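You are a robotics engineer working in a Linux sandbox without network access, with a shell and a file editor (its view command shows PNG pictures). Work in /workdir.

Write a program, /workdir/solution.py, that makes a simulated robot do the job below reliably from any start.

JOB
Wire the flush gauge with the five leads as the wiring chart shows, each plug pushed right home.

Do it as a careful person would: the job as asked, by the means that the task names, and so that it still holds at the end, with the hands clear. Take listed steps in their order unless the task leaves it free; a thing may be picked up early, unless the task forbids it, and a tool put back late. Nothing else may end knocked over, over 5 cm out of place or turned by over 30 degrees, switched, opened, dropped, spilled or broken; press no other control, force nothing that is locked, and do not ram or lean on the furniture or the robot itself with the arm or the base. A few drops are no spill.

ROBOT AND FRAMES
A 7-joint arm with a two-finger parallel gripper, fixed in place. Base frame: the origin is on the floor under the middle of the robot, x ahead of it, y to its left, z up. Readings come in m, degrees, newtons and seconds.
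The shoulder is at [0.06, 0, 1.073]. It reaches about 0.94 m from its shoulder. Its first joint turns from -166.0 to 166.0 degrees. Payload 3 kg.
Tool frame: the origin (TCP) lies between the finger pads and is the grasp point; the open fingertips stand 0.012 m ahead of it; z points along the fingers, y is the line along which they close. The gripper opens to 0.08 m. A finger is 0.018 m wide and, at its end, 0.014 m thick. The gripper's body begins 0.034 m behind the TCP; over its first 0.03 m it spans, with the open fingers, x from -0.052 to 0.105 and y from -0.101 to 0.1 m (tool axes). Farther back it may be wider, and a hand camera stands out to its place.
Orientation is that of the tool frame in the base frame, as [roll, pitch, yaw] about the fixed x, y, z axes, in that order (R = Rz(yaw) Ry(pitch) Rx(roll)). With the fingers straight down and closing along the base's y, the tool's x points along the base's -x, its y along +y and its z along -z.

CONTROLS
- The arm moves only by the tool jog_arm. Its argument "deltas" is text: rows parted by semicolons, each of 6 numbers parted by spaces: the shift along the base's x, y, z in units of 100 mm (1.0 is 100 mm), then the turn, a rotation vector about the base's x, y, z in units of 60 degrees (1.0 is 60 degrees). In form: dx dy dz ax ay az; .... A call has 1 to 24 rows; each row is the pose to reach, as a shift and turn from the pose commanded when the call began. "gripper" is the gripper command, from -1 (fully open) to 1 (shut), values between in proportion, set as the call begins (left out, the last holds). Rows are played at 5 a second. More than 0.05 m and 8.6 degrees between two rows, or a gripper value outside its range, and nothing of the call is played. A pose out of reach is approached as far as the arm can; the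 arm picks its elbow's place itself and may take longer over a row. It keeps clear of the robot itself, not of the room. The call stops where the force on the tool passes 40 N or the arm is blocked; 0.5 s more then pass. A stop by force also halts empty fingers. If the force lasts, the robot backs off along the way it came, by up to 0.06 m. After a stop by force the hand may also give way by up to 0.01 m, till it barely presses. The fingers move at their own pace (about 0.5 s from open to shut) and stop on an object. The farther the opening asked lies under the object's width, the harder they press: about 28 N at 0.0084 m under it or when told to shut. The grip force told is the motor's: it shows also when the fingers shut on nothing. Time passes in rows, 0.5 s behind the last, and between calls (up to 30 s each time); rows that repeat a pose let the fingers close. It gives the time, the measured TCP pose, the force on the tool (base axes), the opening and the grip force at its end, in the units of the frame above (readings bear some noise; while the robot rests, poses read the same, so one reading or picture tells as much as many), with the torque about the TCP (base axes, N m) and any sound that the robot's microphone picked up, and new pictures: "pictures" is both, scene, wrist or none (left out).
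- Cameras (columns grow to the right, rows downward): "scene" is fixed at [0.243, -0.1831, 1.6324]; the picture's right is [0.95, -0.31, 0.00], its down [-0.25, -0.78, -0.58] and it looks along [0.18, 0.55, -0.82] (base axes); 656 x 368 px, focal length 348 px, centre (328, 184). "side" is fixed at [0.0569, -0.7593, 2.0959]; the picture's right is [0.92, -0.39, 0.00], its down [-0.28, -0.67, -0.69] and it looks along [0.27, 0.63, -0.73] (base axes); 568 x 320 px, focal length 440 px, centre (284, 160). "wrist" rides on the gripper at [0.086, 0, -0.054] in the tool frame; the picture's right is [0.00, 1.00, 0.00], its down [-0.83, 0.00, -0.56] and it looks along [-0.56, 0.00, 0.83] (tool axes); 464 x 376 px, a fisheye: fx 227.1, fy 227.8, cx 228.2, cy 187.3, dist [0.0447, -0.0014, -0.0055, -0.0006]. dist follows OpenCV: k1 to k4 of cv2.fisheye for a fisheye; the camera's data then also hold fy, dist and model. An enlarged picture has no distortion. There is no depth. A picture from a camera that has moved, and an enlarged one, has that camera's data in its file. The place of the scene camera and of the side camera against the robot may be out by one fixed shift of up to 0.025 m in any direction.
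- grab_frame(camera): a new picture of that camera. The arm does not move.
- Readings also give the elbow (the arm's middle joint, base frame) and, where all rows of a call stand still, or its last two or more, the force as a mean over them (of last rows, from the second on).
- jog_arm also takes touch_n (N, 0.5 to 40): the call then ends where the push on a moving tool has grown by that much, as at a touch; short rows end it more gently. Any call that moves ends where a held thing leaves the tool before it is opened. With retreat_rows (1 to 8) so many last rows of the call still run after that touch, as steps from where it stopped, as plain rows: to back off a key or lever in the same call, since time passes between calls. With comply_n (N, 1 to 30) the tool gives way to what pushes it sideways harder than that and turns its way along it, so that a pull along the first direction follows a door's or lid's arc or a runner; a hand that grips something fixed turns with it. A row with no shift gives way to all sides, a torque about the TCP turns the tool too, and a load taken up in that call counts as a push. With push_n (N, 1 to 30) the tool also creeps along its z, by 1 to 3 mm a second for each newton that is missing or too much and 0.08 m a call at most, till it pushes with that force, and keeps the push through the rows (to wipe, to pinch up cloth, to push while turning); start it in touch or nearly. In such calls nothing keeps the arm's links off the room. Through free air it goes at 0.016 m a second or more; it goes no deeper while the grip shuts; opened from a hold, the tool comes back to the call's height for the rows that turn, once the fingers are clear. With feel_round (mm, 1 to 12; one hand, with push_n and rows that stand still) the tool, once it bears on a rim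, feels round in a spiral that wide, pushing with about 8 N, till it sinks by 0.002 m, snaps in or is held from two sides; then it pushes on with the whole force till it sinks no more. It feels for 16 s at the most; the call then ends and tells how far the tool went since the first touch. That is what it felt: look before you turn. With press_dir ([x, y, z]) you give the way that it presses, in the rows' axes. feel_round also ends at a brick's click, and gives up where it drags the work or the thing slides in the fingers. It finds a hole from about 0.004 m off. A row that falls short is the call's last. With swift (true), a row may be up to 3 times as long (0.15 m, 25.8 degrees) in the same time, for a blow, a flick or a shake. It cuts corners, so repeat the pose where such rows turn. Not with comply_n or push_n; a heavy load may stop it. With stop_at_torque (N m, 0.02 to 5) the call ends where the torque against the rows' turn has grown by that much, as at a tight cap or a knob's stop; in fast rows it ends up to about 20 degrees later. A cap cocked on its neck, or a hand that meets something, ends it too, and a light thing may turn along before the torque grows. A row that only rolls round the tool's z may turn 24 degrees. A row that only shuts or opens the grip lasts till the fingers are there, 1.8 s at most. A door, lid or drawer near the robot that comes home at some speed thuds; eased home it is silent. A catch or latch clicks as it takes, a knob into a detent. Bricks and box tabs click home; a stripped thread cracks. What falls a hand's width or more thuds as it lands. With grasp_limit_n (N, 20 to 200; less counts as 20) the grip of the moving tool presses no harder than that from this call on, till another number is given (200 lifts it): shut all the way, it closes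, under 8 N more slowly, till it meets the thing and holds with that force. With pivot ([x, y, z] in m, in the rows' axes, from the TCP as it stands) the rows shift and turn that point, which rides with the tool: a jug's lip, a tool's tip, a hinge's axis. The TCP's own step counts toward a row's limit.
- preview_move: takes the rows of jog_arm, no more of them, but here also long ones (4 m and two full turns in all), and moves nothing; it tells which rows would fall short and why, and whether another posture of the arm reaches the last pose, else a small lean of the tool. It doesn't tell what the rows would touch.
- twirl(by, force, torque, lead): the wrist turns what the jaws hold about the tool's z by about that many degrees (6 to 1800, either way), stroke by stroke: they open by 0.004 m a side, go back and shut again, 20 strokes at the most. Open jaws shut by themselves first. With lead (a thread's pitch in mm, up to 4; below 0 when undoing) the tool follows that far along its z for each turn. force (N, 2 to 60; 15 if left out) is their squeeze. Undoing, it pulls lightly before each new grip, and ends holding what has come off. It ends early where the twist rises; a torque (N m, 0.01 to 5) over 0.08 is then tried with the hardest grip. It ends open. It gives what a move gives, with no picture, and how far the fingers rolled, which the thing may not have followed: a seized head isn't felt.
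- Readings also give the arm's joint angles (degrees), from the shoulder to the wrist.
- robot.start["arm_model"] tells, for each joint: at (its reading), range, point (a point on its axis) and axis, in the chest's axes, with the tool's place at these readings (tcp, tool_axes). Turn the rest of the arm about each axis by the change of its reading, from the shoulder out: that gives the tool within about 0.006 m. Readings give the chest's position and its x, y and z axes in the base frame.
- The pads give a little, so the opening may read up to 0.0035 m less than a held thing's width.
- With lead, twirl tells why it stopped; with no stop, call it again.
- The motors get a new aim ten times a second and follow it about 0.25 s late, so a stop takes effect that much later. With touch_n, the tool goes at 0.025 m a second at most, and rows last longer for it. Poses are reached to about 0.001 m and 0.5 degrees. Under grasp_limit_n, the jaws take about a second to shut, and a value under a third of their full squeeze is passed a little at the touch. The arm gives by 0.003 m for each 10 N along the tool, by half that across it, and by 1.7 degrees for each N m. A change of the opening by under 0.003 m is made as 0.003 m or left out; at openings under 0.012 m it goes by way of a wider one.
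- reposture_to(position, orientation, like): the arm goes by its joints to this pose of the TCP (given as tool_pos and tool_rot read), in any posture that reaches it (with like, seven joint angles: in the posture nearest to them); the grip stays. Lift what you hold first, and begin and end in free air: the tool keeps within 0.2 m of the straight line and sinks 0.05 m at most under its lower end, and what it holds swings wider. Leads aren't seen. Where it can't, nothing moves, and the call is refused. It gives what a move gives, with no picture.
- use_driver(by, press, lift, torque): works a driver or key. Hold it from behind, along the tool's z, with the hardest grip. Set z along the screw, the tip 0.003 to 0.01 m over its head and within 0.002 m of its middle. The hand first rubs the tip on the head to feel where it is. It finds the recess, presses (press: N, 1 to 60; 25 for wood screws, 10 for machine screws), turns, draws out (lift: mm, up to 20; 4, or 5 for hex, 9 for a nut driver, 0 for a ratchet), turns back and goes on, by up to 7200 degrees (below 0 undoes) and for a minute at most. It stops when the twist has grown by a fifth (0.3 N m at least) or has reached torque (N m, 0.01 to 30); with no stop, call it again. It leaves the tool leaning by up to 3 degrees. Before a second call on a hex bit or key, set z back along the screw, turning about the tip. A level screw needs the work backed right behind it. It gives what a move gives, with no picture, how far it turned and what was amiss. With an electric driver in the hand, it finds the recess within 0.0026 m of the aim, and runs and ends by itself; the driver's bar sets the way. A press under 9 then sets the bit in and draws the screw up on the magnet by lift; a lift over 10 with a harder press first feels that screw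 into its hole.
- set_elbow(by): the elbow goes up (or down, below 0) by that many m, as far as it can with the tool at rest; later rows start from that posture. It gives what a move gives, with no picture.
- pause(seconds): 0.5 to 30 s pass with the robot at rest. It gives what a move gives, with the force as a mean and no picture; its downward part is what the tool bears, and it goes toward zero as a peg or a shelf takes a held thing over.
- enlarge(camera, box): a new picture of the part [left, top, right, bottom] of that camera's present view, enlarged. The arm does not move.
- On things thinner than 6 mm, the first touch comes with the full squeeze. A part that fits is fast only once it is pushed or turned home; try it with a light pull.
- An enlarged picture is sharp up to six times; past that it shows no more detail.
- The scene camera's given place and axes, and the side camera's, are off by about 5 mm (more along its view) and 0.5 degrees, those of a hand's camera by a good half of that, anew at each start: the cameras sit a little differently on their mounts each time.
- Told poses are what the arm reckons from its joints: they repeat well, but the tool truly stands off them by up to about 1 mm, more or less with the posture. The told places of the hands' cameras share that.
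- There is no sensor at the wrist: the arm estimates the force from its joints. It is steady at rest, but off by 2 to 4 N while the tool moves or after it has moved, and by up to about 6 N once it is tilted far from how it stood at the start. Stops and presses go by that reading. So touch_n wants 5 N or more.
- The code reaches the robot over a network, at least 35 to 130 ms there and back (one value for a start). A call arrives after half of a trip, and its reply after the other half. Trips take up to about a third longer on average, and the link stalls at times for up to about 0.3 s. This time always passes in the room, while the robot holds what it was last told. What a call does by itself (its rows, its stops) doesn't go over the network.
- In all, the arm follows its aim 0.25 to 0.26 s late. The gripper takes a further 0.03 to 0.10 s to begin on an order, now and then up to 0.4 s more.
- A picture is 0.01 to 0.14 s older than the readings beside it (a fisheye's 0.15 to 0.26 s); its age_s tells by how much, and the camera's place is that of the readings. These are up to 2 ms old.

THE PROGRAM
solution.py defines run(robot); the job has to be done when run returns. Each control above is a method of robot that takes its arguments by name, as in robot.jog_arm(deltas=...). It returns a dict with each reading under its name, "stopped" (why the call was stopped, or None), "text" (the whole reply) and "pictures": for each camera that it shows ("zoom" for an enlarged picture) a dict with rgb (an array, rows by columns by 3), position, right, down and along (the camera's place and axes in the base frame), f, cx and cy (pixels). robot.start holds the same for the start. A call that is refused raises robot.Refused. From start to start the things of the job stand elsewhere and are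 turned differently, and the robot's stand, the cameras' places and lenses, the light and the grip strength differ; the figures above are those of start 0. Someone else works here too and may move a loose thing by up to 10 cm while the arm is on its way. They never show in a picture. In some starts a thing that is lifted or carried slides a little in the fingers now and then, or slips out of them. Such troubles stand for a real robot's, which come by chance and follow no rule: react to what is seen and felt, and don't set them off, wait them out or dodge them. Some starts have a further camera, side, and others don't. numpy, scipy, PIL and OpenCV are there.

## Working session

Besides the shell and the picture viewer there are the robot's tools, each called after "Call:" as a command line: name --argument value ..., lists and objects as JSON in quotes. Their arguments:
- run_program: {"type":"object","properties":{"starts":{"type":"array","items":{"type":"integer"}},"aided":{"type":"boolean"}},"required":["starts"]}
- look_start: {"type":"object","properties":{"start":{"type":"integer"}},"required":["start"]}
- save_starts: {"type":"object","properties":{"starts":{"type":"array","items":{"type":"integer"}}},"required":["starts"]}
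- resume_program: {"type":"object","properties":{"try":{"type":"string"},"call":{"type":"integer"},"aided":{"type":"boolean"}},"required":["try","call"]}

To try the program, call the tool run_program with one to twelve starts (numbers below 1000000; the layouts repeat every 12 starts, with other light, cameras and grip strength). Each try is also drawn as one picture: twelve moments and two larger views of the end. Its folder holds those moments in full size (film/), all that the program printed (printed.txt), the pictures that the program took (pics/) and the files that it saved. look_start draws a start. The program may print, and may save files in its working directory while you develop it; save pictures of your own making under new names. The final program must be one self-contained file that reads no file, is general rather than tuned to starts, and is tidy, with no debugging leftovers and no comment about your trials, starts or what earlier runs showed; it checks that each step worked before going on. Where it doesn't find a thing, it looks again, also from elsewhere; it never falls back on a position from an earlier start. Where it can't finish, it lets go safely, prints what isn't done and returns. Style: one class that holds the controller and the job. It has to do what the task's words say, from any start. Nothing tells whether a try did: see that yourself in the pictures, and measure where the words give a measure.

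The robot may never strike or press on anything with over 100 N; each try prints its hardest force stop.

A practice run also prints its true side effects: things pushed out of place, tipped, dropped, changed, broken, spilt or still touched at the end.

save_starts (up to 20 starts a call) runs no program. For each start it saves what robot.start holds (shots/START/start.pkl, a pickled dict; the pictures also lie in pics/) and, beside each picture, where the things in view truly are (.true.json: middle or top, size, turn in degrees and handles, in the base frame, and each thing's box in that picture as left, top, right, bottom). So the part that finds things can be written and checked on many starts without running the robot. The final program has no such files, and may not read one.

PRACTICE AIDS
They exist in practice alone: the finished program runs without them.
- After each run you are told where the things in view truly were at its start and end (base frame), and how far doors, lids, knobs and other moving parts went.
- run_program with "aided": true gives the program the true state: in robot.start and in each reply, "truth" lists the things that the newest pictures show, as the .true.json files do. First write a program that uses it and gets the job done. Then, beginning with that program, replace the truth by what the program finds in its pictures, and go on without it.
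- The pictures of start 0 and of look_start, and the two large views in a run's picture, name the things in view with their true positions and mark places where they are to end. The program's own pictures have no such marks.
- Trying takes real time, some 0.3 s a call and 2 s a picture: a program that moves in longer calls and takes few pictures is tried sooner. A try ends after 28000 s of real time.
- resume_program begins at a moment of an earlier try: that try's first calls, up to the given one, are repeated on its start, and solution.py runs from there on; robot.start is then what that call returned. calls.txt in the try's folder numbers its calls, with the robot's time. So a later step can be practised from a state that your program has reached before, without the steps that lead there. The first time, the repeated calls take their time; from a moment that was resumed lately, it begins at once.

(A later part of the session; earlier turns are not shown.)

```bash
cd /workdir; ls; cat mk.sh; cat exp.py; cat x_ins.py; wc -l src/*.py
```

```text
ba.pkl
ba.py
base.py
cam.py
coarse.py
data.py
dev_rec.py
dv.py
ed.py
exp.py
exp2.py
grid.py
lg.py
mk.sh
mk_s2.py
mk_sights.py
mkres.py
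mkset.py
mont.py
old
pics
replay.py
runs
s2.pkl
set16.pkl
shots
showtruth.py
sights.pkl
sock.py
solution.py
src
start0
t_blk.py
t_c20.py
t_chart.py
t_chart0.py
t_dim.py
t_edge.py
t_edge2.py
t_edge3.py
t_edge4.py
t_gl.py
t_ins.py
t_lay.py
t_m.py
t_over.py
t_plan.py
t_prof.py
t_q.py
t_s.py
t_s2.py
t_scan.py
t_slide.py
t_v.py
v
x_ins.py
cd /workdir; cat src/*.py dev_rec.py exp.py $1 > solution.py; python -m pyflakes solution.py 2>/dev/null | head; python -c "import ast;ast.parse(open('solution.py').read())"

_LOG = open('log.txt', 'w', buffering=1)
_RESUME = None
_CAP = 400
def _log(*a): print(*a, file=_LOG)
def _mm(p, n=0): return '(' + ','.join('%.*f' % (n, v) for v in _W.in_gauge(np.array(p))*1000) + ')'
def _f(x):
    if isinstance(x, SimpleNamespace):
        d = vars(x)
        if 'middle' in d: return '<%s%s%s h%.1f p%.1f s%.2f>' % (x.colour, '|' if x.shape == ON_EDGE else '', _mm(x.middle, 1), wrap(x.heading), x.pitch, d.get('score', 0))
        if 'opening' in d and 'pose' in d: return '<G%s h%.0f l%.0f o%.0f ->%s r%.0f>' % (_mm(x.pose[0]), x.pose[1], x.pose[2], x.opening*1000, d.get('socket'), d.get('roll', 0))
        return ''
    if isinstance(x, tuple) and len(x) == 4 and isinstance(x[0], np.ndarray): return '<P%s h%.0f l%.0f r%.0f>' % (_mm(x[0], 1), *x[1:])
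    if isinstance(x, (list, tuple)): return ' '.join(_f(v) for v in x)
    if isinstance(x, np.ndarray): return ''
    if isinstance(x, float): return '%.4g' % x
    return str(x)
def _truths(w, since):
    out = {}
    for name, kw, rep in w.robot.calls[since:]:
        if isinstance(rep, dict):
            for t in rep.get('truth') or []:
                if 'plug' in t['name']: out[(t['name'], tuple(np.round(t['centre'], 2)))] = t
    return list(out.values())
def _tf(t): return '%s%s h%.0f t%s' % (t['name'][:3], _mm(t['centre']), wrap(t['yaw'] + 90), t['tilt'])
_STEPS = ('connect', 'fetch', 'replug', 'drag')
def _wrap(name):
    f = getattr(GaugeWirer, name)
    def g(self, *a, **k):
        global _W; _W = self
        n0, t0 = len(self.robot.calls), _time.process_time()
        if name == 'scan' and self.reply['clock'] > _CAP: raise RuntimeError('CAP')
        if name == 'scan' and self.wiring: _log('PLUGGED #%d' % n0, {l: (p.colour, p.grasp.pose[0].round(5).tolist(), *map(float, p.grasp.pose[1:]), float(p.grasp.width), float(p.grasp.opening)) for l, p in self.plugged.items()})
        if name in _STEPS: _log('#%d t%.0f CHOICE %s %s %s' % (n0, self.reply['clock'], name, a[0].colour, _f(a[1])))
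        try: r = f(self, *a, **k)
        except RuntimeError as e:
            if not getattr(e, 'told', 0): _log('#%d-%d %s TROUBLE %s | at %s w%s' % (n0, len(self.robot.calls), name, e, _mm(self.position, 1) if self.origin is not None else '', self.width))
            e.told = 1; raise
        r_ = _f(r) if name not in ('survey_gauge', 'choice', 'read_chart') else ''
        if name == 'scan':
            T = _truths(self, n0)
            r_ = ' '.join('%s(%.0f,%.0f,%.0f)' % (p.colour[:3], *(self.in_gauge(p.middle)[:2]*1000), wrap(p.heading)) for p in sorted(self.loose, key=lambda p: p.colour)) + ' plugged %d' % len(self.plugged)
            if self.suspects: r_ += ' SUSPECTS %s' % self.suspects
            for t in T:
                d = self.in_gauge(np.array(t['centre']))
                if d[2] > 0.04 and -0.03 < d[0] and min(abs(d[1] - l) for l in SOCKETS) < 0.004:
                    if d[0] < -0.0205 or not any(abs(d[1] - l) < 0.004 for l in self.plugged): r_ += ' ODD ' + _tf(t)
                elif not any(p.colour in t['name'] and np.linalg.norm((p.middle - t['centre'])[:2]) < 0.012 for p in self.loose): r_ += ' MISSED ' + _tf(t)
            if T:
                for p in self.loose:
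                    if not any(p.colour in t['name'] and np.linalg.norm((p.middle - t['centre'])[:2]) < 0.012 for t in T): r_ += ' FALSE ' + _f(p)
        if name == 'survey_gauge': _log('STATE', *self.place(0, 0, SOCKET_HEIGHT), self.facing, *self.camera_error)
        if name == 'read_chart': r_ = str(r)
        if name == 'approach':
            if r: return r
            r_ = 'FAILED ' + _f(a[0])
        if name == 'draw_out': r_ = 'landing %s' % _mm(self.landings[a[0]][-1])
        if name == 'gap':
            if abs(r) < 0.001: return r
            r_ = '%s %.1f' % (a[0], r * 1000)
        if name in ('sight', 'in_hand'):
            T = _truths(self, n0); p = r
            r_ += ' from ' + _f(a[0]) + (' TRUE ' + _tf(min(T, key=lambda t: np.linalg.norm(t['centre'] - p.middle))) if T else '')
        if name == 'side_view': r_ = 'NONE' if r is None else 'h%.0f l%.0f' % (self.heading, self.lean)
        if name in ('take', 'insert', 'tip_over', 'lay'): r_ += ' at %s F%s w%s' % (_mm(self.position, 1), self.reply['wrist_force'], self.width)
        if name in ('plug_in', 'hoist', 'aim', 'carry', 'sweep', 'finish', 'keep_hold', *_STEPS): return r
        _log('#%d-%d t%.0f cpu%.1f %s %s' % (n0, len(self.robot.calls), self.reply['clock'], _time.process_time() - t0, name, r_))
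        return r
    setattr(GaugeWirer, name, g)
for _n in ('survey_gauge', 'read_chart', 'scan', 'gap', 'in_hand', 'hoist', 'choice', 'side_view', 'drag_goal', 'insert', 'tip_over', 'sight', 'aim', 'take', 'lay', 'carry', 'sweep', 'draw_out', 'enter', 'push', 'pull_out', 'finish', 'plug_in', 'put_away', 'work', *_STEPS):
    if hasattr(GaugeWirer, _n): _wrap(_n)
_note = GaugeWirer.note
def _note2(self, reply):
    r = _note(self, reply)
    if self.origin is not None and (reply.get('stopped') or 'out of reach' in reply['text'] or reply.get('heard')):
        _log('   ! #%d %s h%.0f l%.0f F%s w%s %s %s %s' % (len(self.robot.calls) - 1, _mm(self.position, 1), self.heading, self.lean, reply['wrist_force'], self.width, reply.get('stopped') or '', reply.get('heard') or '', 'OUT OF REACH' if 'out of reach' in reply['text'] else ''))
    return r
GaugeWirer.note = _note2
def _set_plugged(w, table):
    for left, (colour, position, heading, lean, roll, width, opening) in table.items():
        plug = new_plug(colour, None, w.facing)
        w.plugged[left] = changed(plug, middle=w.place(-plug.shape[0], left, SOCKET_HEIGHT), grasp=SimpleNamespace(pose=(np.array(position), heading, lean, roll), width=width, opening=opening, socket=left, roll=roll))

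def run(robot):
    robot = _Rec(robot)
    if _RESUME:
        robot.start = {**robot.start, **_RESUME['start']}
        def _survey(self):
            v = _RESUME['state']; self.set_frame(np.array(v[:3]) - [0, 0, 0.045], v[3]); self.camera_error = np.array(v[4:]); _set_plugged(self, _RESUME['plugged']); _log('STATE', *v)
        GaugeWirer.find_gauge = GaugeWirer.read_labels = lambda *a: None; GaugeWirer.survey_gauge = _survey
        GaugeWirer.read_chart = lambda *a: {'red': (0.32, 0.05), 'yellow': (0.21, 0.1), 'green': (-0.21, -0.05), 'blue': (-0.3, 0.0), 'black': (-0.1, -0.4)}
    try:
        GaugeWirer(robot).run()
    finally:
        robot.save()

_real_insert = GaugeWirer.insert
def _x_insert(self, home, grasp, heights):
    global _W; _W = self
    F = self.frame; colour = [p.colour for p in self.plugged.values()][-1]
    def truth():
        T = [t for t in self.robot.grab_frame(camera='wrist')['truth'] if 'plug' in t['name'] and colour in t['name']]
        return min(T, key=lambda t: np.linalg.norm(t['centre'] - self.position))
    t = truth(); _log('X first', ((t['centre'] - self.position) @ F.T * 1000).round(1), t['tilt'], 'expected', ((self.plugged[grasp.socket].middle - home[0]) @ F.T * 1000).round(1))
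    before = self.pose()
    for k in [dict(), dict(dp=6), dict(dp=-6), dict(dz=3), dict(dz=-3), dict(dp=10), dict(dp=-10), dict(dp=6, dz=-2.5), dict(dp=-6, dz=2.5), dict(dy=2, dx=-2), dict(dp=4, dy=-1.5), dict(dp=-4, dx=2)]:
        t = truth()
        seen = changed(self.plugged[grasp.socket], middle=np.array(t['centre']) + 0.0018 * F[0] - 0.0003 * UP, pitch=t['tilt'] - 90.0)
        h = self.lined_up(seen, self.pose(), grasp.socket, 0.0, 0.0)
        h = h[0] + np.array([k.get('dx', 0), k.get('dy', 0), k.get('dz', 0)]) @ F / 1000, h[1], h[2] + k.get('dp', 0), h[3]
        self.move((h[0] - 0.028 * F[0], *h[1:]), 0.004); n0 = len(self.robot.calls); t0 = self.reply['clock']
        ok = _real_insert(self, h, grasp, heights); s = ''
        for n, kw, r in self.robot.calls[n0:]:
            if 'touch_n' in kw or 'feel_round' in kw:
                s += ' %s%s%s' % ('FEEL' if 'feel_round' in kw else 'T%d' % kw['touch_n'], ((np.array(r['tool_pos']) - h[0]) @ F.T * 1000).round(1), '' if r['stopped'] else 'f')
            else: s += ' l%+.0f' % (r['tool_rot'][1] - h[2])
        _log('X', k, 'held', ((t['centre'] - before[0]) @ F.T * 1000).round(), 'l%.0f' % h[2], s, 'OK' if ok else 'FAIL', '%.0fs' % (self.reply['clock'] - t0))
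        self.move_by(-0.028 * F[0], 0.003); self.move(before, 0.004)
        if not self.holds(grasp.width): break
    raise RuntimeError('CAP')
GaugeWirer.insert = _x_insert
GaugeWirer.put_away = lambda self, c: (_ for _ in ()).throw(RuntimeError('done'))
  326 src/00_head.py
  155 src/10_motion.py
   94 src/20_gauge.py
   72 src/25_chart.py
  120 src/30_bench.py
  245 src/40_plan.py
  276 src/50_job.py
   14 src/60_run.py
 1302 total
```

```bash
cd /workdir; cat src/00_head.py src/10_motion.py
```

```text
"""Wires the flush gauge as its wiring chart shows.

The hand camera surveys the gauge, reads the chart and maps the leads. One lead after the other is then lifted by a plug
until it hangs free, and laid on top of the others with its far plug in a clear place, so that no cords wind round each
other. Each plug is pushed home until it snaps. A lead whose plugs cannot be taken as they lie is first moved by its cord.

A pose is (position, heading, lean, roll): the fingers point down, lean along the heading and roll about it.
"""
import functools
import itertools
import operator
from types import SimpleNamespace

import cv2
import numpy as np
from scipy import ndimage, signal
from scipy.optimize import least_squares, linear_sum_assignment
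from scipy.spatial.transform import Rotation

UP = np.array([0.0, 0.0, 1.0])
FIRST = operator.itemgetter(0)

# The hand camera's nominal place and axes (right, down, along) in the tool frame.
CAMERA_PLACE = np.array([0.086, 0.0, -0.054])
CAMERA_AXES = np.array([[0.0, 1.0, 0.0], [-0.82696, 0.0, -0.56227], [-0.56227, 0.0, 0.82696]])

# The arm's lengths, how near and far from the shoulder it gets, and how far the hand bends back from the forearm.
UPPER_ARM, FOREARM, WRIST_OFFSET, HAND_LENGTH = 0.327, 0.393, 0.088, 0.207
NEAREST_FLANGE, FARTHEST_WRIST, BACK_BEND = 0.31, 0.71, 23.0

# Boxes are (low corner, high corner). These are the hand's, behind its fingers, in the tool frame.
HAND_BOXES = [((-0.021, -0.102, -0.085), (0.021, 0.102, -0.034)), ((-0.027, -0.102, -0.11), (0.027, 0.102, -0.085)),
              ((-0.052, -0.017, -0.086), (-0.02, 0.017, -0.045)), ((0.02, -0.019, -0.09), (0.056, 0.019, -0.05)),
              ((0.056, -0.014, -0.09), (0.098, 0.014, -0.05)), ((0.098, -0.014, -0.095), (0.122, 0.014, -0.068)),
              ((-0.055, -0.055, -0.16), (0.055, 0.055, -0.11))]

# The gauge's frame is (depth behind the sockets' faces, left of the amplifier's middle, height over the bench).
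SOCKETS = {0.32: 'probe', 0.21: 'probe', 0.10: 'channel', 0.05: 'channel', 0.0: 'channel', -0.05: 'channel',
           -0.10: 'data', -0.21: 'probe', -0.30: 'probe', -0.40: 'readout'}
PROBES = [left for left, kind in SOCKETS.items() if kind == 'probe']
SOCKET_HEIGHT = 0.045
GAUGE_BOXES = [((0.0, -0.13, 0.0), (0.135, 0.13, 0.095)), ((0.0, -0.444, 0.0), (0.1, -0.356, 0.145)),
               ((-0.023, -0.412, 0.0), (0.0, -0.388, 0.006)), ((0.018, -0.35, 0.0), (0.1, 0.37, 0.007)),
               ((0.105, -0.37, 0.0), (0.3, 0.39, 0.13)),
               *[((0.0, left - 0.016, 0.0), (0.105, left + 0.016, 0.078)) for left in PROBES]]
# The labels of the round sockets: rise over the socket, half the side of the field, heights of a character.
LABELS = {'probe': (0.021, 0.0105, (0.009, 0.020)), 'channel': (0.029, 0.015, (0.012, 0.027))}
CHART_DEPTH, CHART_HEIGHT, CHART_LEAN = 0.30, 0.22, np.radians(18.0)
BENCH_LEVEL, BENCH_DEPTH = 0.74, 0.335
CLEAR_HEIGHT = 0.22

# The map of the bench: the depth and left of its first cell, its rows and columns, and the size of a cell.
MAP_CORNER, MAP_SHAPE, MAP_STEP = np.array([0.12, 0.7]), (521, 1401), 0.001
# In so many of its rows the cords of the plugs that are in arch over the bench.
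ARCH_ROWS = 260

# A plug's body as half its length, width and height. The black plug is flat, and may stand on its edge.
ROUND, FLAT, ON_EDGE = (0.0165, 0.0072, 0.0072), (0.0165, 0.0093, 0.0066), (0.0165, 0.0066, 0.0093)
PIN, RELIEF, BEVEL = 0.010, 0.013, 0.0007
CORD_WIDTH = 0.004
# A lead held by a plug: how far the other plug's tip hangs below the fingers and behind them, and how high it is lifted.
HANG, HANG_BACK, LIFT = 0.585, 0.064, 0.645

# The leads' colours as log(R/G), log(B/G) against the bench.
CHROMA = {'red': (1.1, -0.15), 'yellow': (0.22, -1.15), 'green': (-0.7, -0.6), 'blue': (-0.38, 0.52)}
COLOURS = (*CHROMA, 'black')


def changed(record, **fields):
    return SimpleNamespace(**{**vars(record), **fields})


def unit(vector):
    return vector / (np.linalg.norm(vector, axis=-1, keepdims=True) + 1e-12)


def ahead(heading):
    """The level direction of a heading in degrees."""
    angle = np.radians(heading)
    return np.stack([np.cos(angle), np.sin(angle), 0.0 * angle], -1)


def bearing(vector):
    """The heading of a direction."""
    return np.degrees(np.arctan2(vector[..., 1], vector[..., 0]))


def wrap(angle):
    return (angle + 180.0) % 360.0 - 180.0


def askew(heading, other):
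    """The smaller angle between two lines."""
    return abs(wrap(2.0 * (heading - other))) / 2.0


@functools.lru_cache(4096)
def attitude(heading, lean, roll):
    """The tool's axes at a pose, as columns; the camera is behind the fingers."""
    return Rotation.from_euler('ZXY', [heading, roll, -lean], degrees=True).as_matrix() @ np.diag([-1.0, 1.0, -1.0])


def raised(pose, rise):
    return pose[0] + rise * UP, *pose[1:]


def between(start, end, step, eased=False):
    """Poses from behind start up to end, no more than a step apart; evenly spaced, or with a gentle start and stop."""
    turn = np.subtract(end[1:], start[1:])
    count = max(np.linalg.norm(end[0] - start[0]) / step, np.linalg.norm(turn) / 7.5)
    shares = np.linspace(0.0, 1.0, int(1.6 * count) + 10 if eased else int(count) + 2)[1:]
    return [(start[0] + (end[0] - start[0]) * share, *(start[1:] + turn * share))
            for share in (np.sin(shares * np.pi / 2) ** 2 if eased else shares)]


def viewpoint(point, distance, *angles):
    """The pose from which the hand camera looks straight at a point."""
    return point - attitude(*angles) @ (CAMERA_AXES[2] * distance + CAMERA_PLACE), *angles


def finger_boxes(inner, outer):
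    """The fingers in the tool frame, with their pads anywhere between two openings."""
    return [((-half, min(sides), back), (half, max(sides), front))
            for half, thickness, back, front in ((0.009, 0.014, -0.009, 0.012), (0.0105, 0.026, -0.037, -0.009))
            for sides in np.outer((1, -1), (inner / 2, outer / 2 + thickness))]


@functools.cache
def hand_points(opening):
    """Points on the hand and on the room that its fingers sweep, in the tool frame."""
    points = []
    for boxes, spacing in ((finger_boxes(0.0, opening), 0.005), (HAND_BOXES, 0.012)):
        for low, high in np.array(boxes):
            lines = [np.linspace(a, b, int((b - a) / spacing) + 2) for a, b in zip(low, high)]
            grid = np.stack(np.meshgrid(*lines), -1).reshape(-1, 3)
            points.append(grid[(grid == high)[:, 2] | ((grid == low) | (grid == high))[:, :2].all(1)])
    return np.concatenate(points)


def rays_meet(origin, points, boxes, margin):
    """Which of the rays from an origin through points meet one of the boxes."""
    inverse = np.moveaxis(1.0 / (points - origin + 1e-12), -1, 0).copy()
    met = np.zeros(points.shape[:-1], bool)
    for low, high in np.array(boxes):
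        first, second = (inverse * (corner - origin)[:, None, None] for corner in (low - margin, high + margin))
        met |= np.minimum(first, second).max(0).clip(0.0) < np.maximum(first, second).min(0)
    return met


def project(view, points):
    """Pixel indices (column, row) of points in a view."""
    local = (np.asarray(points) - view.origin) @ view.axes.T
    if view.dist is None:
        scale = 1.0 / np.maximum(local[..., 2], 1e-6)
    else:
        radius = np.hypot(local[..., 0], local[..., 1]) + 1e-12
        angle = np.minimum(np.arctan2(radius, local[..., 2]), 1.5)
        scale = angle * np.polyval(np.r_[view.dist[::-1], 1.0], angle ** 2) / radius
    return local[..., :2] * scale[..., None] * view.focal + view.centre


def sample(image, pixels):
    """Image values at a table of sub-pixel places; NaN outside the image."""
    return cv2.remap(image, pixels.astype(np.float32), None, cv2.INTER_LINEAR, borderValue=(np.nan,) * 4)


def plane_grid(centre, right, down, half_width, half_height, step):
    """A raster of points on a plane, rows by columns by 3."""
    columns, rows = (np.arange(-round(h / step), round(h / step) + 1) * step for h in (half_width, half_height))
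    return centre + columns[None, :, None] * right + rows[:, None, None] * down


def rectify(view, grid):
    return sample(view.rgb, project(view, grid))


def morph(mask, operation, size):
    return cv2.morphologyEx(mask.astype(np.uint8), operation, cv2.getStructuringElement(cv2.MORPH_ELLIPSE, (size, size))) > 0


def blobs(mask, least):
    """The connected parts of a mask that have at least so many pixels, largest first."""
    count, labels, stats, _ = cv2.connectedComponentsWithStats(mask.astype(np.uint8))
    order = sorted(range(1, count), key=lambda k: -stats[k, cv2.CC_STAT_AREA])
    return [labels == k for k in order if stats[k, cv2.CC_STAT_AREA] >= least]


def distances(mask):
    """How far each cell of the map is from a mask."""
    return cv2.distanceTransform((~mask).astype(np.uint8), cv2.DIST_L2, 5) * MAP_STEP


def cells(points):
    """The rows and columns on the map of points in the gauge's frame."""
    index = ((MAP_CORNER - points[..., :2]) / MAP_STEP).round().clip(0, np.array(MAP_SHAPE) - 1).astype(int)
    return index[..., 0], index[..., 1]


def chroma(rgb, reference):
    """Log colour ratios and log brightness against a reference colour."""
    ratio = np.log((rgb + 4.0) / (reference + 4.0))
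    return ratio[..., ::2] - ratio[..., 1:2], ratio.max(-1)


def likeness(tint, colour):
    """How much of a lead's colour there is in each pixel: about 1 on the lead, 0 on grey or other colours."""
    target = np.array(CHROMA[colour])
    along, across = tint @ target / (target @ target), tint @ [-target[1], target[0]] / (target @ target)
    return np.nan_to_num(along - 1.5 * np.maximum(abs(across) - 0.35 * along, 0.0))


def likenesses(rgb, background):
    """The likeness of each pixel to each of the five leads."""
    tint, brightness = chroma(rgb, background)
    grey = np.clip(2.5 - 5.0 * np.linalg.norm(tint - (0.1, -0.1), axis=-1), 0.0, 1.0)
    return {**{colour: likeness(tint, colour) for colour in CHROMA}, 'black': grey * (1.0 - np.exp(brightness))}


def character(grey, heights, rank):
    """The dark mark of a fitting height that ranks first, cut out and normalised; None if there is none."""
    ink = 1.0 - np.nan_to_num(grey / np.nanpercentile(grey, 80), nan=1.0)
    _, _, stats, middles = cv2.connectedComponentsWithStats((ink > 0.5 * np.percentile(ink, 98)).astype(np.uint8))
    marks = [k for k, (_, y, width, height, _) in enumerate(stats) if k and heights[0] < height < heights[1]
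             and 0.3 * height < width < 1.3 * height and y > 0 and y + height < len(grey)]
    if not marks:
        return None
    x, y, width, height, _ = stats[min(marks, key=lambda k: rank(middles[k]))]
    cut = cv2.resize(ink[y:y + height, x:x + width].astype(np.float32), (16, 20), interpolation=cv2.INTER_AREA)
    cut = cv2.GaussianBlur(cut, (0, 0), 0.8).ravel()
    return unit(cut - cut.mean())


def shapes_of(colour):
    """The ways in which a lead's plug may lie, the usual one first."""
    return (FLAT, ON_EDGE) if colour == 'black' else (ROUND,)


def new_plug(colour, middle, heading):
    return SimpleNamespace(colour=colour, shape=shapes_of(colour)[0], middle=middle, heading=heading, pitch=0.0)


def centre_line(mask):
    """Cells in the middle of a single, fairly straight cord on the map, and the cord's angles there."""
    offsets = np.arange(-20.0, 21.0)
    bell = np.exp(-(offsets / 11.0) ** 2)
    mass, down, right, *squares = (cv2.sepFilter2D(mask.astype(np.float32), -1, bell * offsets ** j, bell * offsets ** i)[mask]
                                   for i, j in ((0, 0), (1, 0), (0, 1), (2, 0), (1, 1), (0, 2)))
    spread = (squares[0] - squares[2] + 2j * squares[1]) / mass
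    thickness = ((squares[0] + squares[2]) / mass - abs(spread)) / 2
    good = (np.hypot(down, right) < 0.8 * mass) & (thickness < 4.5) & (abs(spread) > 40.0)
    return np.argwhere(mask)[good], np.degrees(np.angle(spread[good])) / 2


def plug_axes(heading, pitch):
    """The axes of a plug, or of several, as columns: along the pin, to its left, up."""
    return Rotation.from_euler('ZY', np.stack([heading, -pitch], -1), degrees=True).as_matrix()


@functools.cache
def plug_templates(shape):
    """A plug on the map, turned in steps of 5 degrees: body and cord count for it, their border against it."""
    forward, left = np.mgrid[42:-43:-1, 42:-43:-1] * MAP_STEP
    x, y, _ = ahead(np.arange(0.0, 360.0, 5.0)).T[..., None, None]
    along, across = forward * x + left * y, abs(left * x - forward * y)
    outside = np.maximum(abs(along) - shape[0] - 0.001, across - shape[1])
    tail = (along < 0.0) & (along > -0.04) & (across < np.interp(-along, (shape[0], 0.03), (0.0045, 0.0025)))
    inside = (outside < 0.0) | tail
    return ((inside - 0.5 * ((outside < 0.004) & ~inside)) / inside.sum((1, 2), keepdims=True)).astype(np.float32)


def match_plug(mask, blob, shape):
    """How well a plug covers a blob on the map at best, on which cell, and at which angle."""
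    row, column = (int(index.mean()) for index in np.nonzero(blob))
    patch = np.pad(mask, 60)[None, row:row + 121, column:column + 121].astype(np.float32)
    scores = signal.fftconvolve(patch, plug_templates(shape)[:, ::-1, ::-1], 'valid', axes=(1, 2))
    turn, down, right = np.unravel_index(scores.argmax(), scores.shape)
    return scores.max(), tuple(np.clip((row + down - 18, column + right - 18), 0, np.array(mask.shape) - 1)), 5.0 * turn


def outline(plug, view):
    """Points on the outline of a plug's body and strain relief in a view, in the plug's axes, and its normals there."""
    circle = ahead(np.arange(0.0, 360.0, 15.0))[:, ::-1]
    ring = np.sign(circle) * abs(circle) ** (1.0 if plug.shape == ROUND else 0.2)
    end, bevel, relief = np.outer((plug.shape[0], BEVEL, RELIEF), (1.0, 0.0, 0.0))
    half = np.r_[ring * plug.shape + end - bevel, ring * np.subtract(plug.shape, BEVEL) + end]
    parts = np.r_[half, -half], np.r_[circle * 0.0044 - end, circle * 0.003 - end - relief]
    pixels = [project(view, plug.middle + part @ plug_axes(plug.heading, plug.pitch).T).astype(np.float32) for part in parts]
    hulls = [cv2.convexHull(part, returnPoints=False)[:, 0] for part in pixels]
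    points, normals = [], []
    for own, other in ((0, 1), (1, 0)):
        loop = np.r_[hulls[own], hulls[own][0]]
        sides = np.diff(pixels[own][loop], axis=0)
        lengths = np.r_[0.0, np.linalg.norm(sides, axis=1).cumsum()]
        for place in np.interp(np.arange(0.0, lengths[-1], 6.0), lengths, np.arange(len(loop))):
            side, share = int(place), place % 1.0
            pixel = pixels[own][loop[side]] + share * sides[side]
            if cv2.pointPolygonTest(pixels[other][hulls[other]], pixel.tolist(), False) < 0:
                points.append((1.0 - share, share) @ parts[own][loop[side:side + 2]])
                normals.append(unit(sides[side])[::-1] * (1.0, -1.0))
    return np.array(points).reshape(-1, 3), np.array(normals).reshape(-1, 2)


def fit_plug(plug, view, along=0.0, left=0.0, up=0.0, turn=0.0, pitch=0.0):
    """The plug whose outline best meets the edges in a view, within so many mm and degrees of a guess."""
    down, right = np.gradient(cv2.GaussianBlur(np.log(view.rgb + 6.0), (0, 0), 1.2), axis=(0, 1))
    edges = np.stack([(right * right).sum(2), (right * down).sum(2), (down * down).sum(2)], -1)
    strength = np.sqrt(edges[..., :1] + edges[..., 2:])
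    edges /= strength * (strength + 0.03) + 1e-9
    for scale, count, blur in ((1.0, 17, 3.0), (0.3, 9, 1.5), (0.1, 7, 0.5)):
        points, normals = outline(plug, view)
        if not len(points):
            return changed(plug, score=0.0)
        x, y = normals.T
        lines = [np.linspace(-span, span, count if span else 1) * scale for span in (along, left, up, turn, pitch)]
        steps = np.array(list(itertools.product(*lines)))
        middles = plug.middle + 0.001 * steps[:, :3] @ plug_axes(plug.heading, 0.0).T
        turns = plug_axes(plug.heading + steps[:, 3], plug.pitch + steps[:, 4])
        pixels = project(view, middles[:, None] + points @ turns.transpose(0, 2, 1))
        met = np.nan_to_num(sample(cv2.GaussianBlur(edges, (0, 0), blur), pixels))
        scores = (met * np.c_[x * x - y * y / 2, 3.0 * x * y, y * y - x * x / 2]).sum(2).mean(1)
        best = scores.argmax()
        plug = changed(plug, middle=middles[best], heading=plug.heading + steps[best, 3], pitch=plug.pitch + steps[best, 4],
                       score=scores[best])
    return plug


class GaugeWirer:
    """The controller and the job. A step that does not work raises RuntimeError."""

    def __init__(self, robot):
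        self.robot = robot
        self.shoulder = np.add(robot.start['chest position'], robot.start['arm_model']['point'][1])
        self.reply = self.position = self.axes = self.width = None
        self.heading = self.lean = self.roll = 0.0
        self.camera_error = np.zeros(6)
        self.origin = self.facing = self.frame = None
        self.wiring, self.plugged, self.cords = {}, {}, {}
        self.loose, self.suspects = [], {}
        self.tried, self.landings = ({colour: [] for colour in COLOURS} for _ in range(2))
        self.in_doubt = False
        self.note(robot.start)
        self.lens = self.look()

    # ------------------------------------------------------------------ moving

    def note(self, reply):
        """Takes over the readings of a reply. A plug that pops out puts all plugs in doubt."""
        self.reply, self.position, self.width = reply, np.array(reply['tool_pos'], float), reply['gripper_width']
        self.axes = Rotation.from_euler('xyz', reply['tool_rot'], degrees=True).as_matrix()
        heading, self.roll, pitch = Rotation.from_matrix(self.axes * (-1.0, 1.0, -1.0)).as_euler('ZXY', degrees=True)
        self.heading, self.lean = self.heading + wrap(heading - self.heading), -pitch
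        self.in_doubt |= self.heard('pop')

    def heard(self, sound):
        return sound in (self.reply.get('heard') or '')

    def pose(self):
        return self.position, self.heading, self.lean, self.roll

    def rows(self, poses):
        """Poses as rows from the present pose."""
        rows = []
        for position, *angles in poses:
            turn = Rotation.from_matrix(attitude(*angles) @ self.axes.T).as_rotvec(degrees=True)
            rows.append(' '.join('%.5f' % value for value in np.r_[(position - self.position) * 10.0, turn / 60.0]))
        return '; '.join(rows)

    def follow(self, poses, **options):
        """Goes through poses; tells whether it got to the last without being stopped."""
        poses = poses + poses[-1:]
        while poses:
            self.note(self.robot.jog_arm(deltas=self.rows(poses[:24]), pictures='none', **options))
            if self.reply['stopped'] or 'out of reach' in self.reply['text']:
                return False
            poses = poses[23:] if len(poses) > 24 else []
        return True

    def move(self, pose, step=0.035, **options):
        """Goes straight to a pose; tells whether it got there."""
        return self.follow(between(self.pose(), pose, step), **options)

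    def move_by(self, shift, step=0.035, **options):
        return self.move((self.position + shift, *self.pose()[1:]), step, **options)

    def nudge(self, shift, count=3, **options):
        """Holds a shift from the commanded pose for some rows."""
        rows = ['%.5f %.5f %.5f 0 0 0' % tuple(shift * 10.0)] * count
        self.note(self.robot.jog_arm(deltas='; '.join(rows), pictures='none', **options))

    def grip(self, opening):
        """Sets the fingers' opening; 0 shuts them with the full squeeze."""
        self.nudge(0.0 * UP, gripper=1.0 - opening / 0.04)

    def settle(self, seconds=1.2):
        self.note(self.robot.pause(seconds=seconds))

    def rise(self, height):
        """Raises the hand to at least a height over the bench."""
        short = self.place(0.0, 0.0, height)[2] - self.position[2]
        return short < 0.005 or self.move_by(short * UP, 0.03)

    def fly(self, pose):
        """Takes the empty hand to a pose high over the bench, with the elbow up; tells whether it got there."""
        self.rise(CLEAR_HEIGHT)
        azimuth = float(bearing(self.flange(pose)))
        orientation = Rotation.from_matrix(attitude(*pose[1:])).as_euler('xyz', degrees=True)
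        try:
            reply = self.robot.reposture_to(position=pose[0].tolist(), orientation=orientation.tolist(),
                                            like=[azimuth, 0.0, 0.0, 130.0, 0.0, 50.0, azimuth - float(pose[1])])
        except self.robot.Refused:
            return False
        self.heading = pose[1]
        self.note(reply)
        return np.linalg.norm(self.position - pose[0]) < 0.01

    def flange(self, pose):
        """The flange's place from the shoulder at a pose."""
        return pose[0] - HAND_LENGTH * attitude(*pose[1:])[:, 2] - self.shoulder

    def wrist(self, pose):
        """The wrist's place from the shoulder at a pose."""
        flange, along = self.flange(pose), attitude(*pose[1:])[:, 2]
        return flange - WRIST_OFFSET * unit(flange - (flange @ along) * along)

    def unwound(self, position, heading):
        """A heading within the turn that the wrist can make at a place, and how far it is from that turn's ends."""
        middle = bearing(position - self.shoulder) + 45.0
        return middle + wrap(heading - middle), 180.0 - abs(wrap(heading - middle))

    def strain(self, pose):
        """0 where the arm holds a pose at ease, 1 at its limits."""
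        flange, wrist, along = self.flange(pose), self.wrist(pose), attitude(*pose[1:])[:, 2]
        reach, radius = np.linalg.norm(wrist), np.linalg.norm(flange[:2])
        slope = np.arcsin(wrist[2] / reach) - np.arccos(min((FOREARM ** 2 + reach ** 2 - UPPER_ARM ** 2) / (2.0 * FOREARM * reach), 1.0))
        bend = np.degrees(np.arctan2(along[2], along[:2] @ flange[:2] / radius) - slope)
        margins = ((FARTHEST_WRIST - reach) / 0.05, (radius - NEAREST_FLANGE) / 0.05, wrap(BACK_BEND - bend) / 8.0,
                   0.2 + self.unwound(*pose[:2])[1] / 50.0)
        return max(1.0 - min(margins), 0.0)

    def within_reach(self, pose):
        """A pose moved out from the robot's column, or in toward it, as far as the arm needs."""
        flange = self.flange(pose) * (1.0, 1.0, 0.0)
        for shift in np.arange(max(NEAREST_FLANGE - np.linalg.norm(flange), 0.0), -0.4, -0.003):
            moved = pose[0] + shift * unit(flange), *pose[1:]
            if np.linalg.norm(self.wrist(moved)) < FARTHEST_WRIST - 0.01:
                break
        return moved

    # ------------------------------------------------------------------ looking

    @staticmethod
    def mounted(view, error):
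        """A view with the camera's place and axes that follow from the tool's pose and the mounting error."""
        return changed(view, origin=view.tool_position + view.tool_axes @ (CAMERA_PLACE + error[:3]),
                       axes=CAMERA_AXES @ Rotation.from_rotvec(error[3:]).as_matrix().T @ view.tool_axes.T)

    def as_view(self, picture):
        left, _, right = np.linalg.svd(np.array([picture['right'], picture['down'], picture['along']], float))
        tool_axes = (left @ right).T @ CAMERA_AXES
        fisheye = picture.get('model') == 'fisheye'
        view = SimpleNamespace(
            rgb=picture['rgb'].astype(np.float32), opening=self.width, tool_axes=tool_axes,
            tool_position=np.array(picture['position'], float) - tool_axes @ CAMERA_PLACE,
            focal=np.array([picture['f'], picture['fy'] if fisheye else picture['f']]),
            centre=np.array([picture['cx'], picture['cy']]) - 0.5,
            dist=np.array(picture['dist'], float) if fisheye else None)
        return self.mounted(view, self.camera_error)

    def look(self):
        """A whole picture from the hand camera."""
        return self.as_view(self.robot.grab_frame(camera='wrist')['pictures']['wrist'])

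    def zoom(self, point, radius):
        """An enlarged picture of what lies within a radius of a point."""
        view = self.mounted(changed(self.lens, tool_position=self.position, tool_axes=self.axes), self.camera_error)
        size = np.array(view.rgb.shape[1::-1])
        half = np.clip(view.focal[0] * np.arctan2(radius, np.linalg.norm(point - view.origin)), 38.0, size.min() / 2 - 1.0)
        middle = np.clip(project(view, point), half, size - half)
        box = np.r_[middle - half, middle + half].round().astype(int).tolist()
        return self.as_view(self.robot.enlarge(camera='wrist', box=box)['pictures']['zoom'])
```

```bash
cd /workdir; cat src/50_job.py
```

```text
    # ------------------------------------------------------------------ handling

    def sweep(self, poses, **options):
        """Takes what is held through poses, each as near as the arm gets; tells whether it got to the last."""
        return self.follow([self.within_reach(pose) for pose in poses], **options)

    def carry(self, goal, lowest, **options):
        """Takes what is held up, across and down to a pose, no higher than it takes to clear the gauge."""
        heights = self.heights()
        for height in np.arange(lowest, CLEAR_HEIGHT, 0.02):
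            start, end = (raised(pose, max(height - self.in_gauge(pose[0])[2], 0.0)) for pose in (self.pose(), goal))
            across = [self.within_reach(pose) for pose in between(start, end, 0.025)]
            if all(self.fits(raised(pose, -0.012), self.width + 0.01, heights) for pose in across):
                break
        way = between(self.pose(), start, 0.015) + [start] + across + [end] + between(end, goal, 0.015)
        if not self.follow(way, **options):
            raise RuntimeError('what was held did not get to its place')

    def hoist(self, colour, grasp):
        """Lifts a lead slowly until it hangs free. Where it catches it is let down a little and lifted once more."""
        depth, left, _ = self.in_gauge(self.position)
        top = self.place(min(depth, -0.16), left, LIFT), self.heading, max(self.lean, 14.0), 0.0
        self.move_by(0.025 * UP, 0.01)
        for force in (6.0, min(6.0 + 1.5 * len(self.tried[colour]), 15.0)):
            clear = raised(self.pose(), 0.02)
            free = self.sweep([clear] + between(clear, top, 0.029), touch_n=force if self.plugged else 15.0)
            self.keep_hold(grasp)
            if free:
                return
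            self.in_doubt = True
            self.move_by(-np.clip(self.in_gauge(self.position)[2] - 0.1, 0.0, 0.06) * UP, 0.015)
        raise RuntimeError('the %s lead is caught' % colour)

    def draw_out(self, colour, grasp):
        """Lifts a lead clear of the others and lays it along the bench on top of them, its far plug first."""
        landing = self.landing(colour, grasp.socket)[1]
        self.landings[colour].append(landing.middle)
        self.hoist(colour, grasp)
        line = self.lay_line(landing)
        way = [pose for leg in zip(line, line[1:], (0.005, 0.002, 0.008, 0.018)) for pose in between(*leg)]
        if not (self.sweep(between(self.pose(), line[0], 0.02, eased=True) + line[:1] * 5) and self.sweep(way)):
            raise RuntimeError('the %s lead was stopped on its way' % colour)
        self.keep_hold(grasp)

    def lower(self, pose):
        """Comes straight down to a pose. Where it meets something it stops and lets off the pressure."""
        free = all(self.move(raised(pose, rise), step, touch_n=7.0) for rise, step in ((0.008, 0.005), (0.0, 0.002)))
        low = self.position[2]
        if not free or low > pose[0][2] + 0.0006:
            for _ in range(8):
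                self.nudge(0.0006 * UP, 1)
                if self.position[2] > low + 0.0003:
                    break

    def let_go(self, room=0.009, back=0.0):
        """Opens the fingers by some room, draws them back from the gauge and raises the hand."""
        self.grip(min(self.width + room, 0.08))
        if back > 0.0:
            self.move_by(-back * self.frame[0], 0.004)
        self.move_by(0.05 * UP, 0.012)

    def approach(self, pose, rise, **options):
        """Brings the empty hand from above to some height over a pose; tells whether the arm can make that pose."""
        if not self.fly(raised(pose, CLEAR_HEIGHT - self.in_gauge(pose[0])[2])):
            return False
        way = self.robot.preview_move(deltas=self.rows(between(self.pose(), pose, 0.03)))
        return 'would fall short' not in way['text'] and self.move(raised(pose, rise), **options)

    def hover(self, grasp):
        """Brings the open hand over a grasp."""
        if not self.approach(grasp.pose, 0.05, gripper=1.0 - grasp.opening / 0.04):
            raise RuntimeError('the arm cannot make the grasp')

    def aim(self, plug, grasp):
        """Looks at a loose plug from its side and from over its grasp; returns both as they are now."""
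        side = self.side_view(plug)
        self.hover(grasp)
        seen = self.sight(plug, side)
        if seen.score < 0.5:
            if sum(np.linalg.norm(position - grasp.pose[0]) < 0.012 for position in self.tried[plug.colour]) < 2:
                raise RuntimeError('the %s plug is no longer where it was' % plug.colour)
            seen = plug
        seen = changed(seen, shape=plug.shape)
        self.loose = [seen if other is plug else other for other in self.loose]
        grasps = [(cost + 0.02 * abs(other.pose[2] - grasp.pose[2]), other)
                  for cost, other in self.plug_grasps(seen, self.surroundings(seen), grasp.socket)]
        if not grasps:
            self.tried[plug.colour] += [grasp.pose[0]] * 2
            raise RuntimeError('the %s plug cannot be taken as it lies' % plug.colour)
        best = min(grasps, key=FIRST)[1]
        return seen, changed(best, pose=(best.pose[0], self.heading + wrap(best.pose[1] - self.heading), *best.pose[2:]))

    def take(self, grasp, feel=0.0):
        """Comes down to a grasp, or a little farther to feel for the bench, and shuts the fingers."""
        self.move(raised(grasp.pose, 0.05))
        self.lower(raised(grasp.pose, -feel))
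        if self.position[2] - grasp.pose[0][2] > 0.005:
            raise RuntimeError('something is in the way of the fingers')
        self.grip(0.0)

    def holds(self, width):
        """Tells whether the fingers press on something of a width."""
        return self.reply['gripper_force'] > 10.0 and -0.0025 < self.width - width < 0.001

    def keep_hold(self, grasp):
        if not self.holds(grasp.width):
            raise RuntimeError('the fingers do not hold what they should')

    def lay(self, colour):
        """Lays what is held in a clear place, coming from behind so that its cord trails."""
        pose = self.resting_pose(colour)
        self.carry(self.within_reach((pose[0] + 0.07 * (UP - ahead(pose[1])), *pose[1:])), 0.06)
        self.move(raised(pose, 0.012), 0.006, touch_n=7.0)
        self.lower(pose)
        self.let_go(0.025)

    def tip_over(self, colour):
        """Rolls a flat plug that is held on its edge past its balance and lets it down on its face, to each side in turn."""
        pose = raised(self.resting_pose(colour), 0.04)
        self.carry(pose, 0.15)
        heights, side = self.heights(self.loose), (-1) ** len(self.tried[colour])
        for roll in (40.0 * side, -40.0 * side, 20.0 * side):
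            if self.strain((*pose[:3], roll)) < 0.9 and self.fits((*pose[:3], roll), 0.04, heights):
                self.move((*pose[:3], roll), touch_n=7.0)
                break
        self.grip(0.04)
        self.move(raised(pose, 0.05), 0.01)

    def push(self, force):
        """Pushes the held plug on; returns how far it went."""
        start = self.position
        self.move_by(0.012 * self.frame[0], 0.001, touch_n=force)
        return (self.position - start) @ self.frame[0]

    def insert(self, home, grasp, heights):
        """Pushes the held plug to a pose; tells whether it snapped home.

        A pin that meets the rim feels for the hole. One that jams is rocked, first the way that its height suggests.
        """
        self.move((home[0] - PIN / 2 * self.frame[0], *home[1:]), 0.0015, touch_n=8.0)
        begun = self.heard('snap') or (home[0] - self.position) @ self.frame[0] < PIN - 0.0014 and self.push(20.0) > 0.001
        if not begun and not self.heard('snap'):
            self.nudge(0.0 * UP, 5, push_n=20.0, feel_round=5.0, press_dir=self.frame[0].tolist())
        mouth = self.place(0.0, grasp.socket, SOCKET_HEIGHT)
        lever = (self.position - mouth) @ self.axes
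        for rock in np.copysign(5.0, self.position[2] - home[0][2] - 0.0005) * np.array([1, 2, 3, -1, -2, 0]):
            if self.heard('snap'):
                break
            angles = home[1], home[2] + rock, home[3]
            pose = mouth + attitude(*angles) @ lever, *angles
            if self.fits(pose, grasp.width, heights):
                self.move(pose, 0.002)
                self.push(22.0 if rock else 26.0)
                lever = (self.position - mouth) @ self.axes
        return self.heard('snap')

    def pull_out(self, grasp):
        """Draws the held plug straight back out of its socket."""
        doubt = self.in_doubt
        self.move_by(-0.028 * self.frame[0], 0.002)
        self.in_doubt = True
        self.keep_hold(grasp)
        self.in_doubt = doubt
        del self.plugged[grasp.socket]

    def plug_in(self, plug, grasp, taken):
        """Carries a plug that was taken at a pose to its socket and pushes it home. A first plug draws its lead out."""
        self.keep_hold(grasp)
        left = grasp.socket
        if len(self.free_sockets(plug.colour)) == 2:
            self.draw_out(plug.colour, grasp)
        before, home = (self.lined_up(plug, taken, left, gap, grasp.roll) for gap in (PIN + 0.018, 0.0))
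        self.carry(raised(before, 0.015), 0.105)
        self.move(before, 0.01)
        self.keep_hold(grasp)
        middle, heights = self.place(-plug.shape[0], left, SOCKET_HEIGHT), self.heights()
        self.plugged[left] = changed(new_plug(plug.colour, middle, self.facing), grasp=changed(grasp, pose=home))
        if not self.insert(home, grasp, heights):
            self.pull_out(grasp)
            raise RuntimeError('the %s plug did not go home' % plug.colour)
        self.tried[plug.colour] = []
        self.let_go(back=(self.position - home[0]) @ self.frame[0] + 0.002)

    def put_away(self, colour):
        """Ends a step that failed: what is still carried is laid on the bench, if need be from another posture."""
        if self.width > 0.002 and self.reply['gripper_force'] > 10.0 and self.in_gauge(self.position)[2] > 0.03:
            for _ in range(2):
                try:
                    return self.lay(colour)
                except RuntimeError:
                    self.fly((self.place(-0.16, 0.8 * self.in_gauge(self.position)[1], CLEAR_HEIGHT), self.facing, 0.0, 0.0))
            self.lower(self.grasp_at(self.position, self.heading, self.lean, 0.0, 0.0, 0.002).pose)
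        return self.let_go(0.02)

    # ------------------------------------------------------------------ the steps

    def connect(self, plug, grasp):
        """Takes a loose plug and plugs it in. A flat plug that stands on its edge is only tipped over."""
        plug, grasp = self.aim(plug, grasp)
        self.take(grasp)
        if plug.shape == FLAT and self.holds(2.0 * ON_EDGE[1]):
            self.tip_over(plug.colour)
        else:
            self.plug_in(plug, grasp, self.pose())

    def take_cord(self, grasp):
        self.hover(grasp)
        self.take(grasp, 0.0015)
        self.keep_hold(grasp)

    def drag(self, plug, grasp):
        """Takes a cord behind its plug and draws it low over the bench, so that the plug slides to where it can be taken."""
        goal = self.drag_goal(plug, grasp.pose)
        self.take_cord(grasp)
        self.move_by(0.02 * UP, 0.005)
        self.in_doubt |= not self.move(raised(goal, 0.02), 0.005, touch_n=7.0 if self.plugged else 15.0)
        self.move_by(-0.008 * UP, 0.004, touch_n=10.0)
        self.let_go(0.025)

    def fetch(self, plug, grasp):
        """Takes a lead by its cord, lifts it clear and lays it out where its plugs can be taken."""
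        self.take_cord(grasp)
        self.draw_out(plug.colour, grasp)
        self.lay(plug.colour)

    def replug(self, plug, grasp):
        """Feels for a plug in its socket, draws it out and plugs it in anew: to lay its lead out again, or to get it home."""
        shift = -self.suspects.get(grasp.socket, 0.0) * self.frame[0]
        self.hover(grasp)
        self.take(changed(grasp, pose=(grasp.pose[0] + shift, *grasp.pose[1:])))
        self.suspects.pop(grasp.socket, None)
        if not self.holds(grasp.width):
            del self.plugged[grasp.socket]
            raise RuntimeError('the %s plug has come out' % plug.colour)
        taken = self.pose()
        self.pull_out(grasp)
        self.plug_in(changed(plug, middle=plug.middle + shift), grasp, taken)

    # ------------------------------------------------------------------ the job

    def step(self, method, plug, grasp):
        """Does a step; tells whether it went well."""
        self.tried[plug.colour].append(grasp.pose[0])
        try:
            method(plug, grasp)
        except RuntimeError as trouble:
            print('Trying again:', trouble)
            self.put_away(plug.colour)
            return False
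        self.in_doubt |= len(self.plugged) == len(SOCKETS) and method == self.connect
        return True

    def work(self):
        self.find_gauge()
        self.wiring = self.read_chart(self.read_labels(self.survey_gauge()))
        misses = 0
        for _ in range(60):
            self.scan((0.0, 0.14, -0.14)[misses % 3])
            if len(self.plugged) == len(SOCKETS) and not self.in_doubt and not self.suspects:
                return
            choice = self.choice()
            misses = 0 if choice and self.step(*choice) else misses + 1
            if misses > 12:
                break
        raise RuntimeError('too many steps failed')

    def run(self):
        try:
            self.work()
        except (RuntimeError, self.robot.Refused) as trouble:
            print('Stopped:', trouble)
            self.let_go()
        for colour in COLOURS:
            count = sum(plug.colour == colour and left not in self.suspects for left, plug in self.plugged.items())
            if count < 2:
                print('Not done: the %s lead has %d of its 2 plugs in.' % (colour, count))
```

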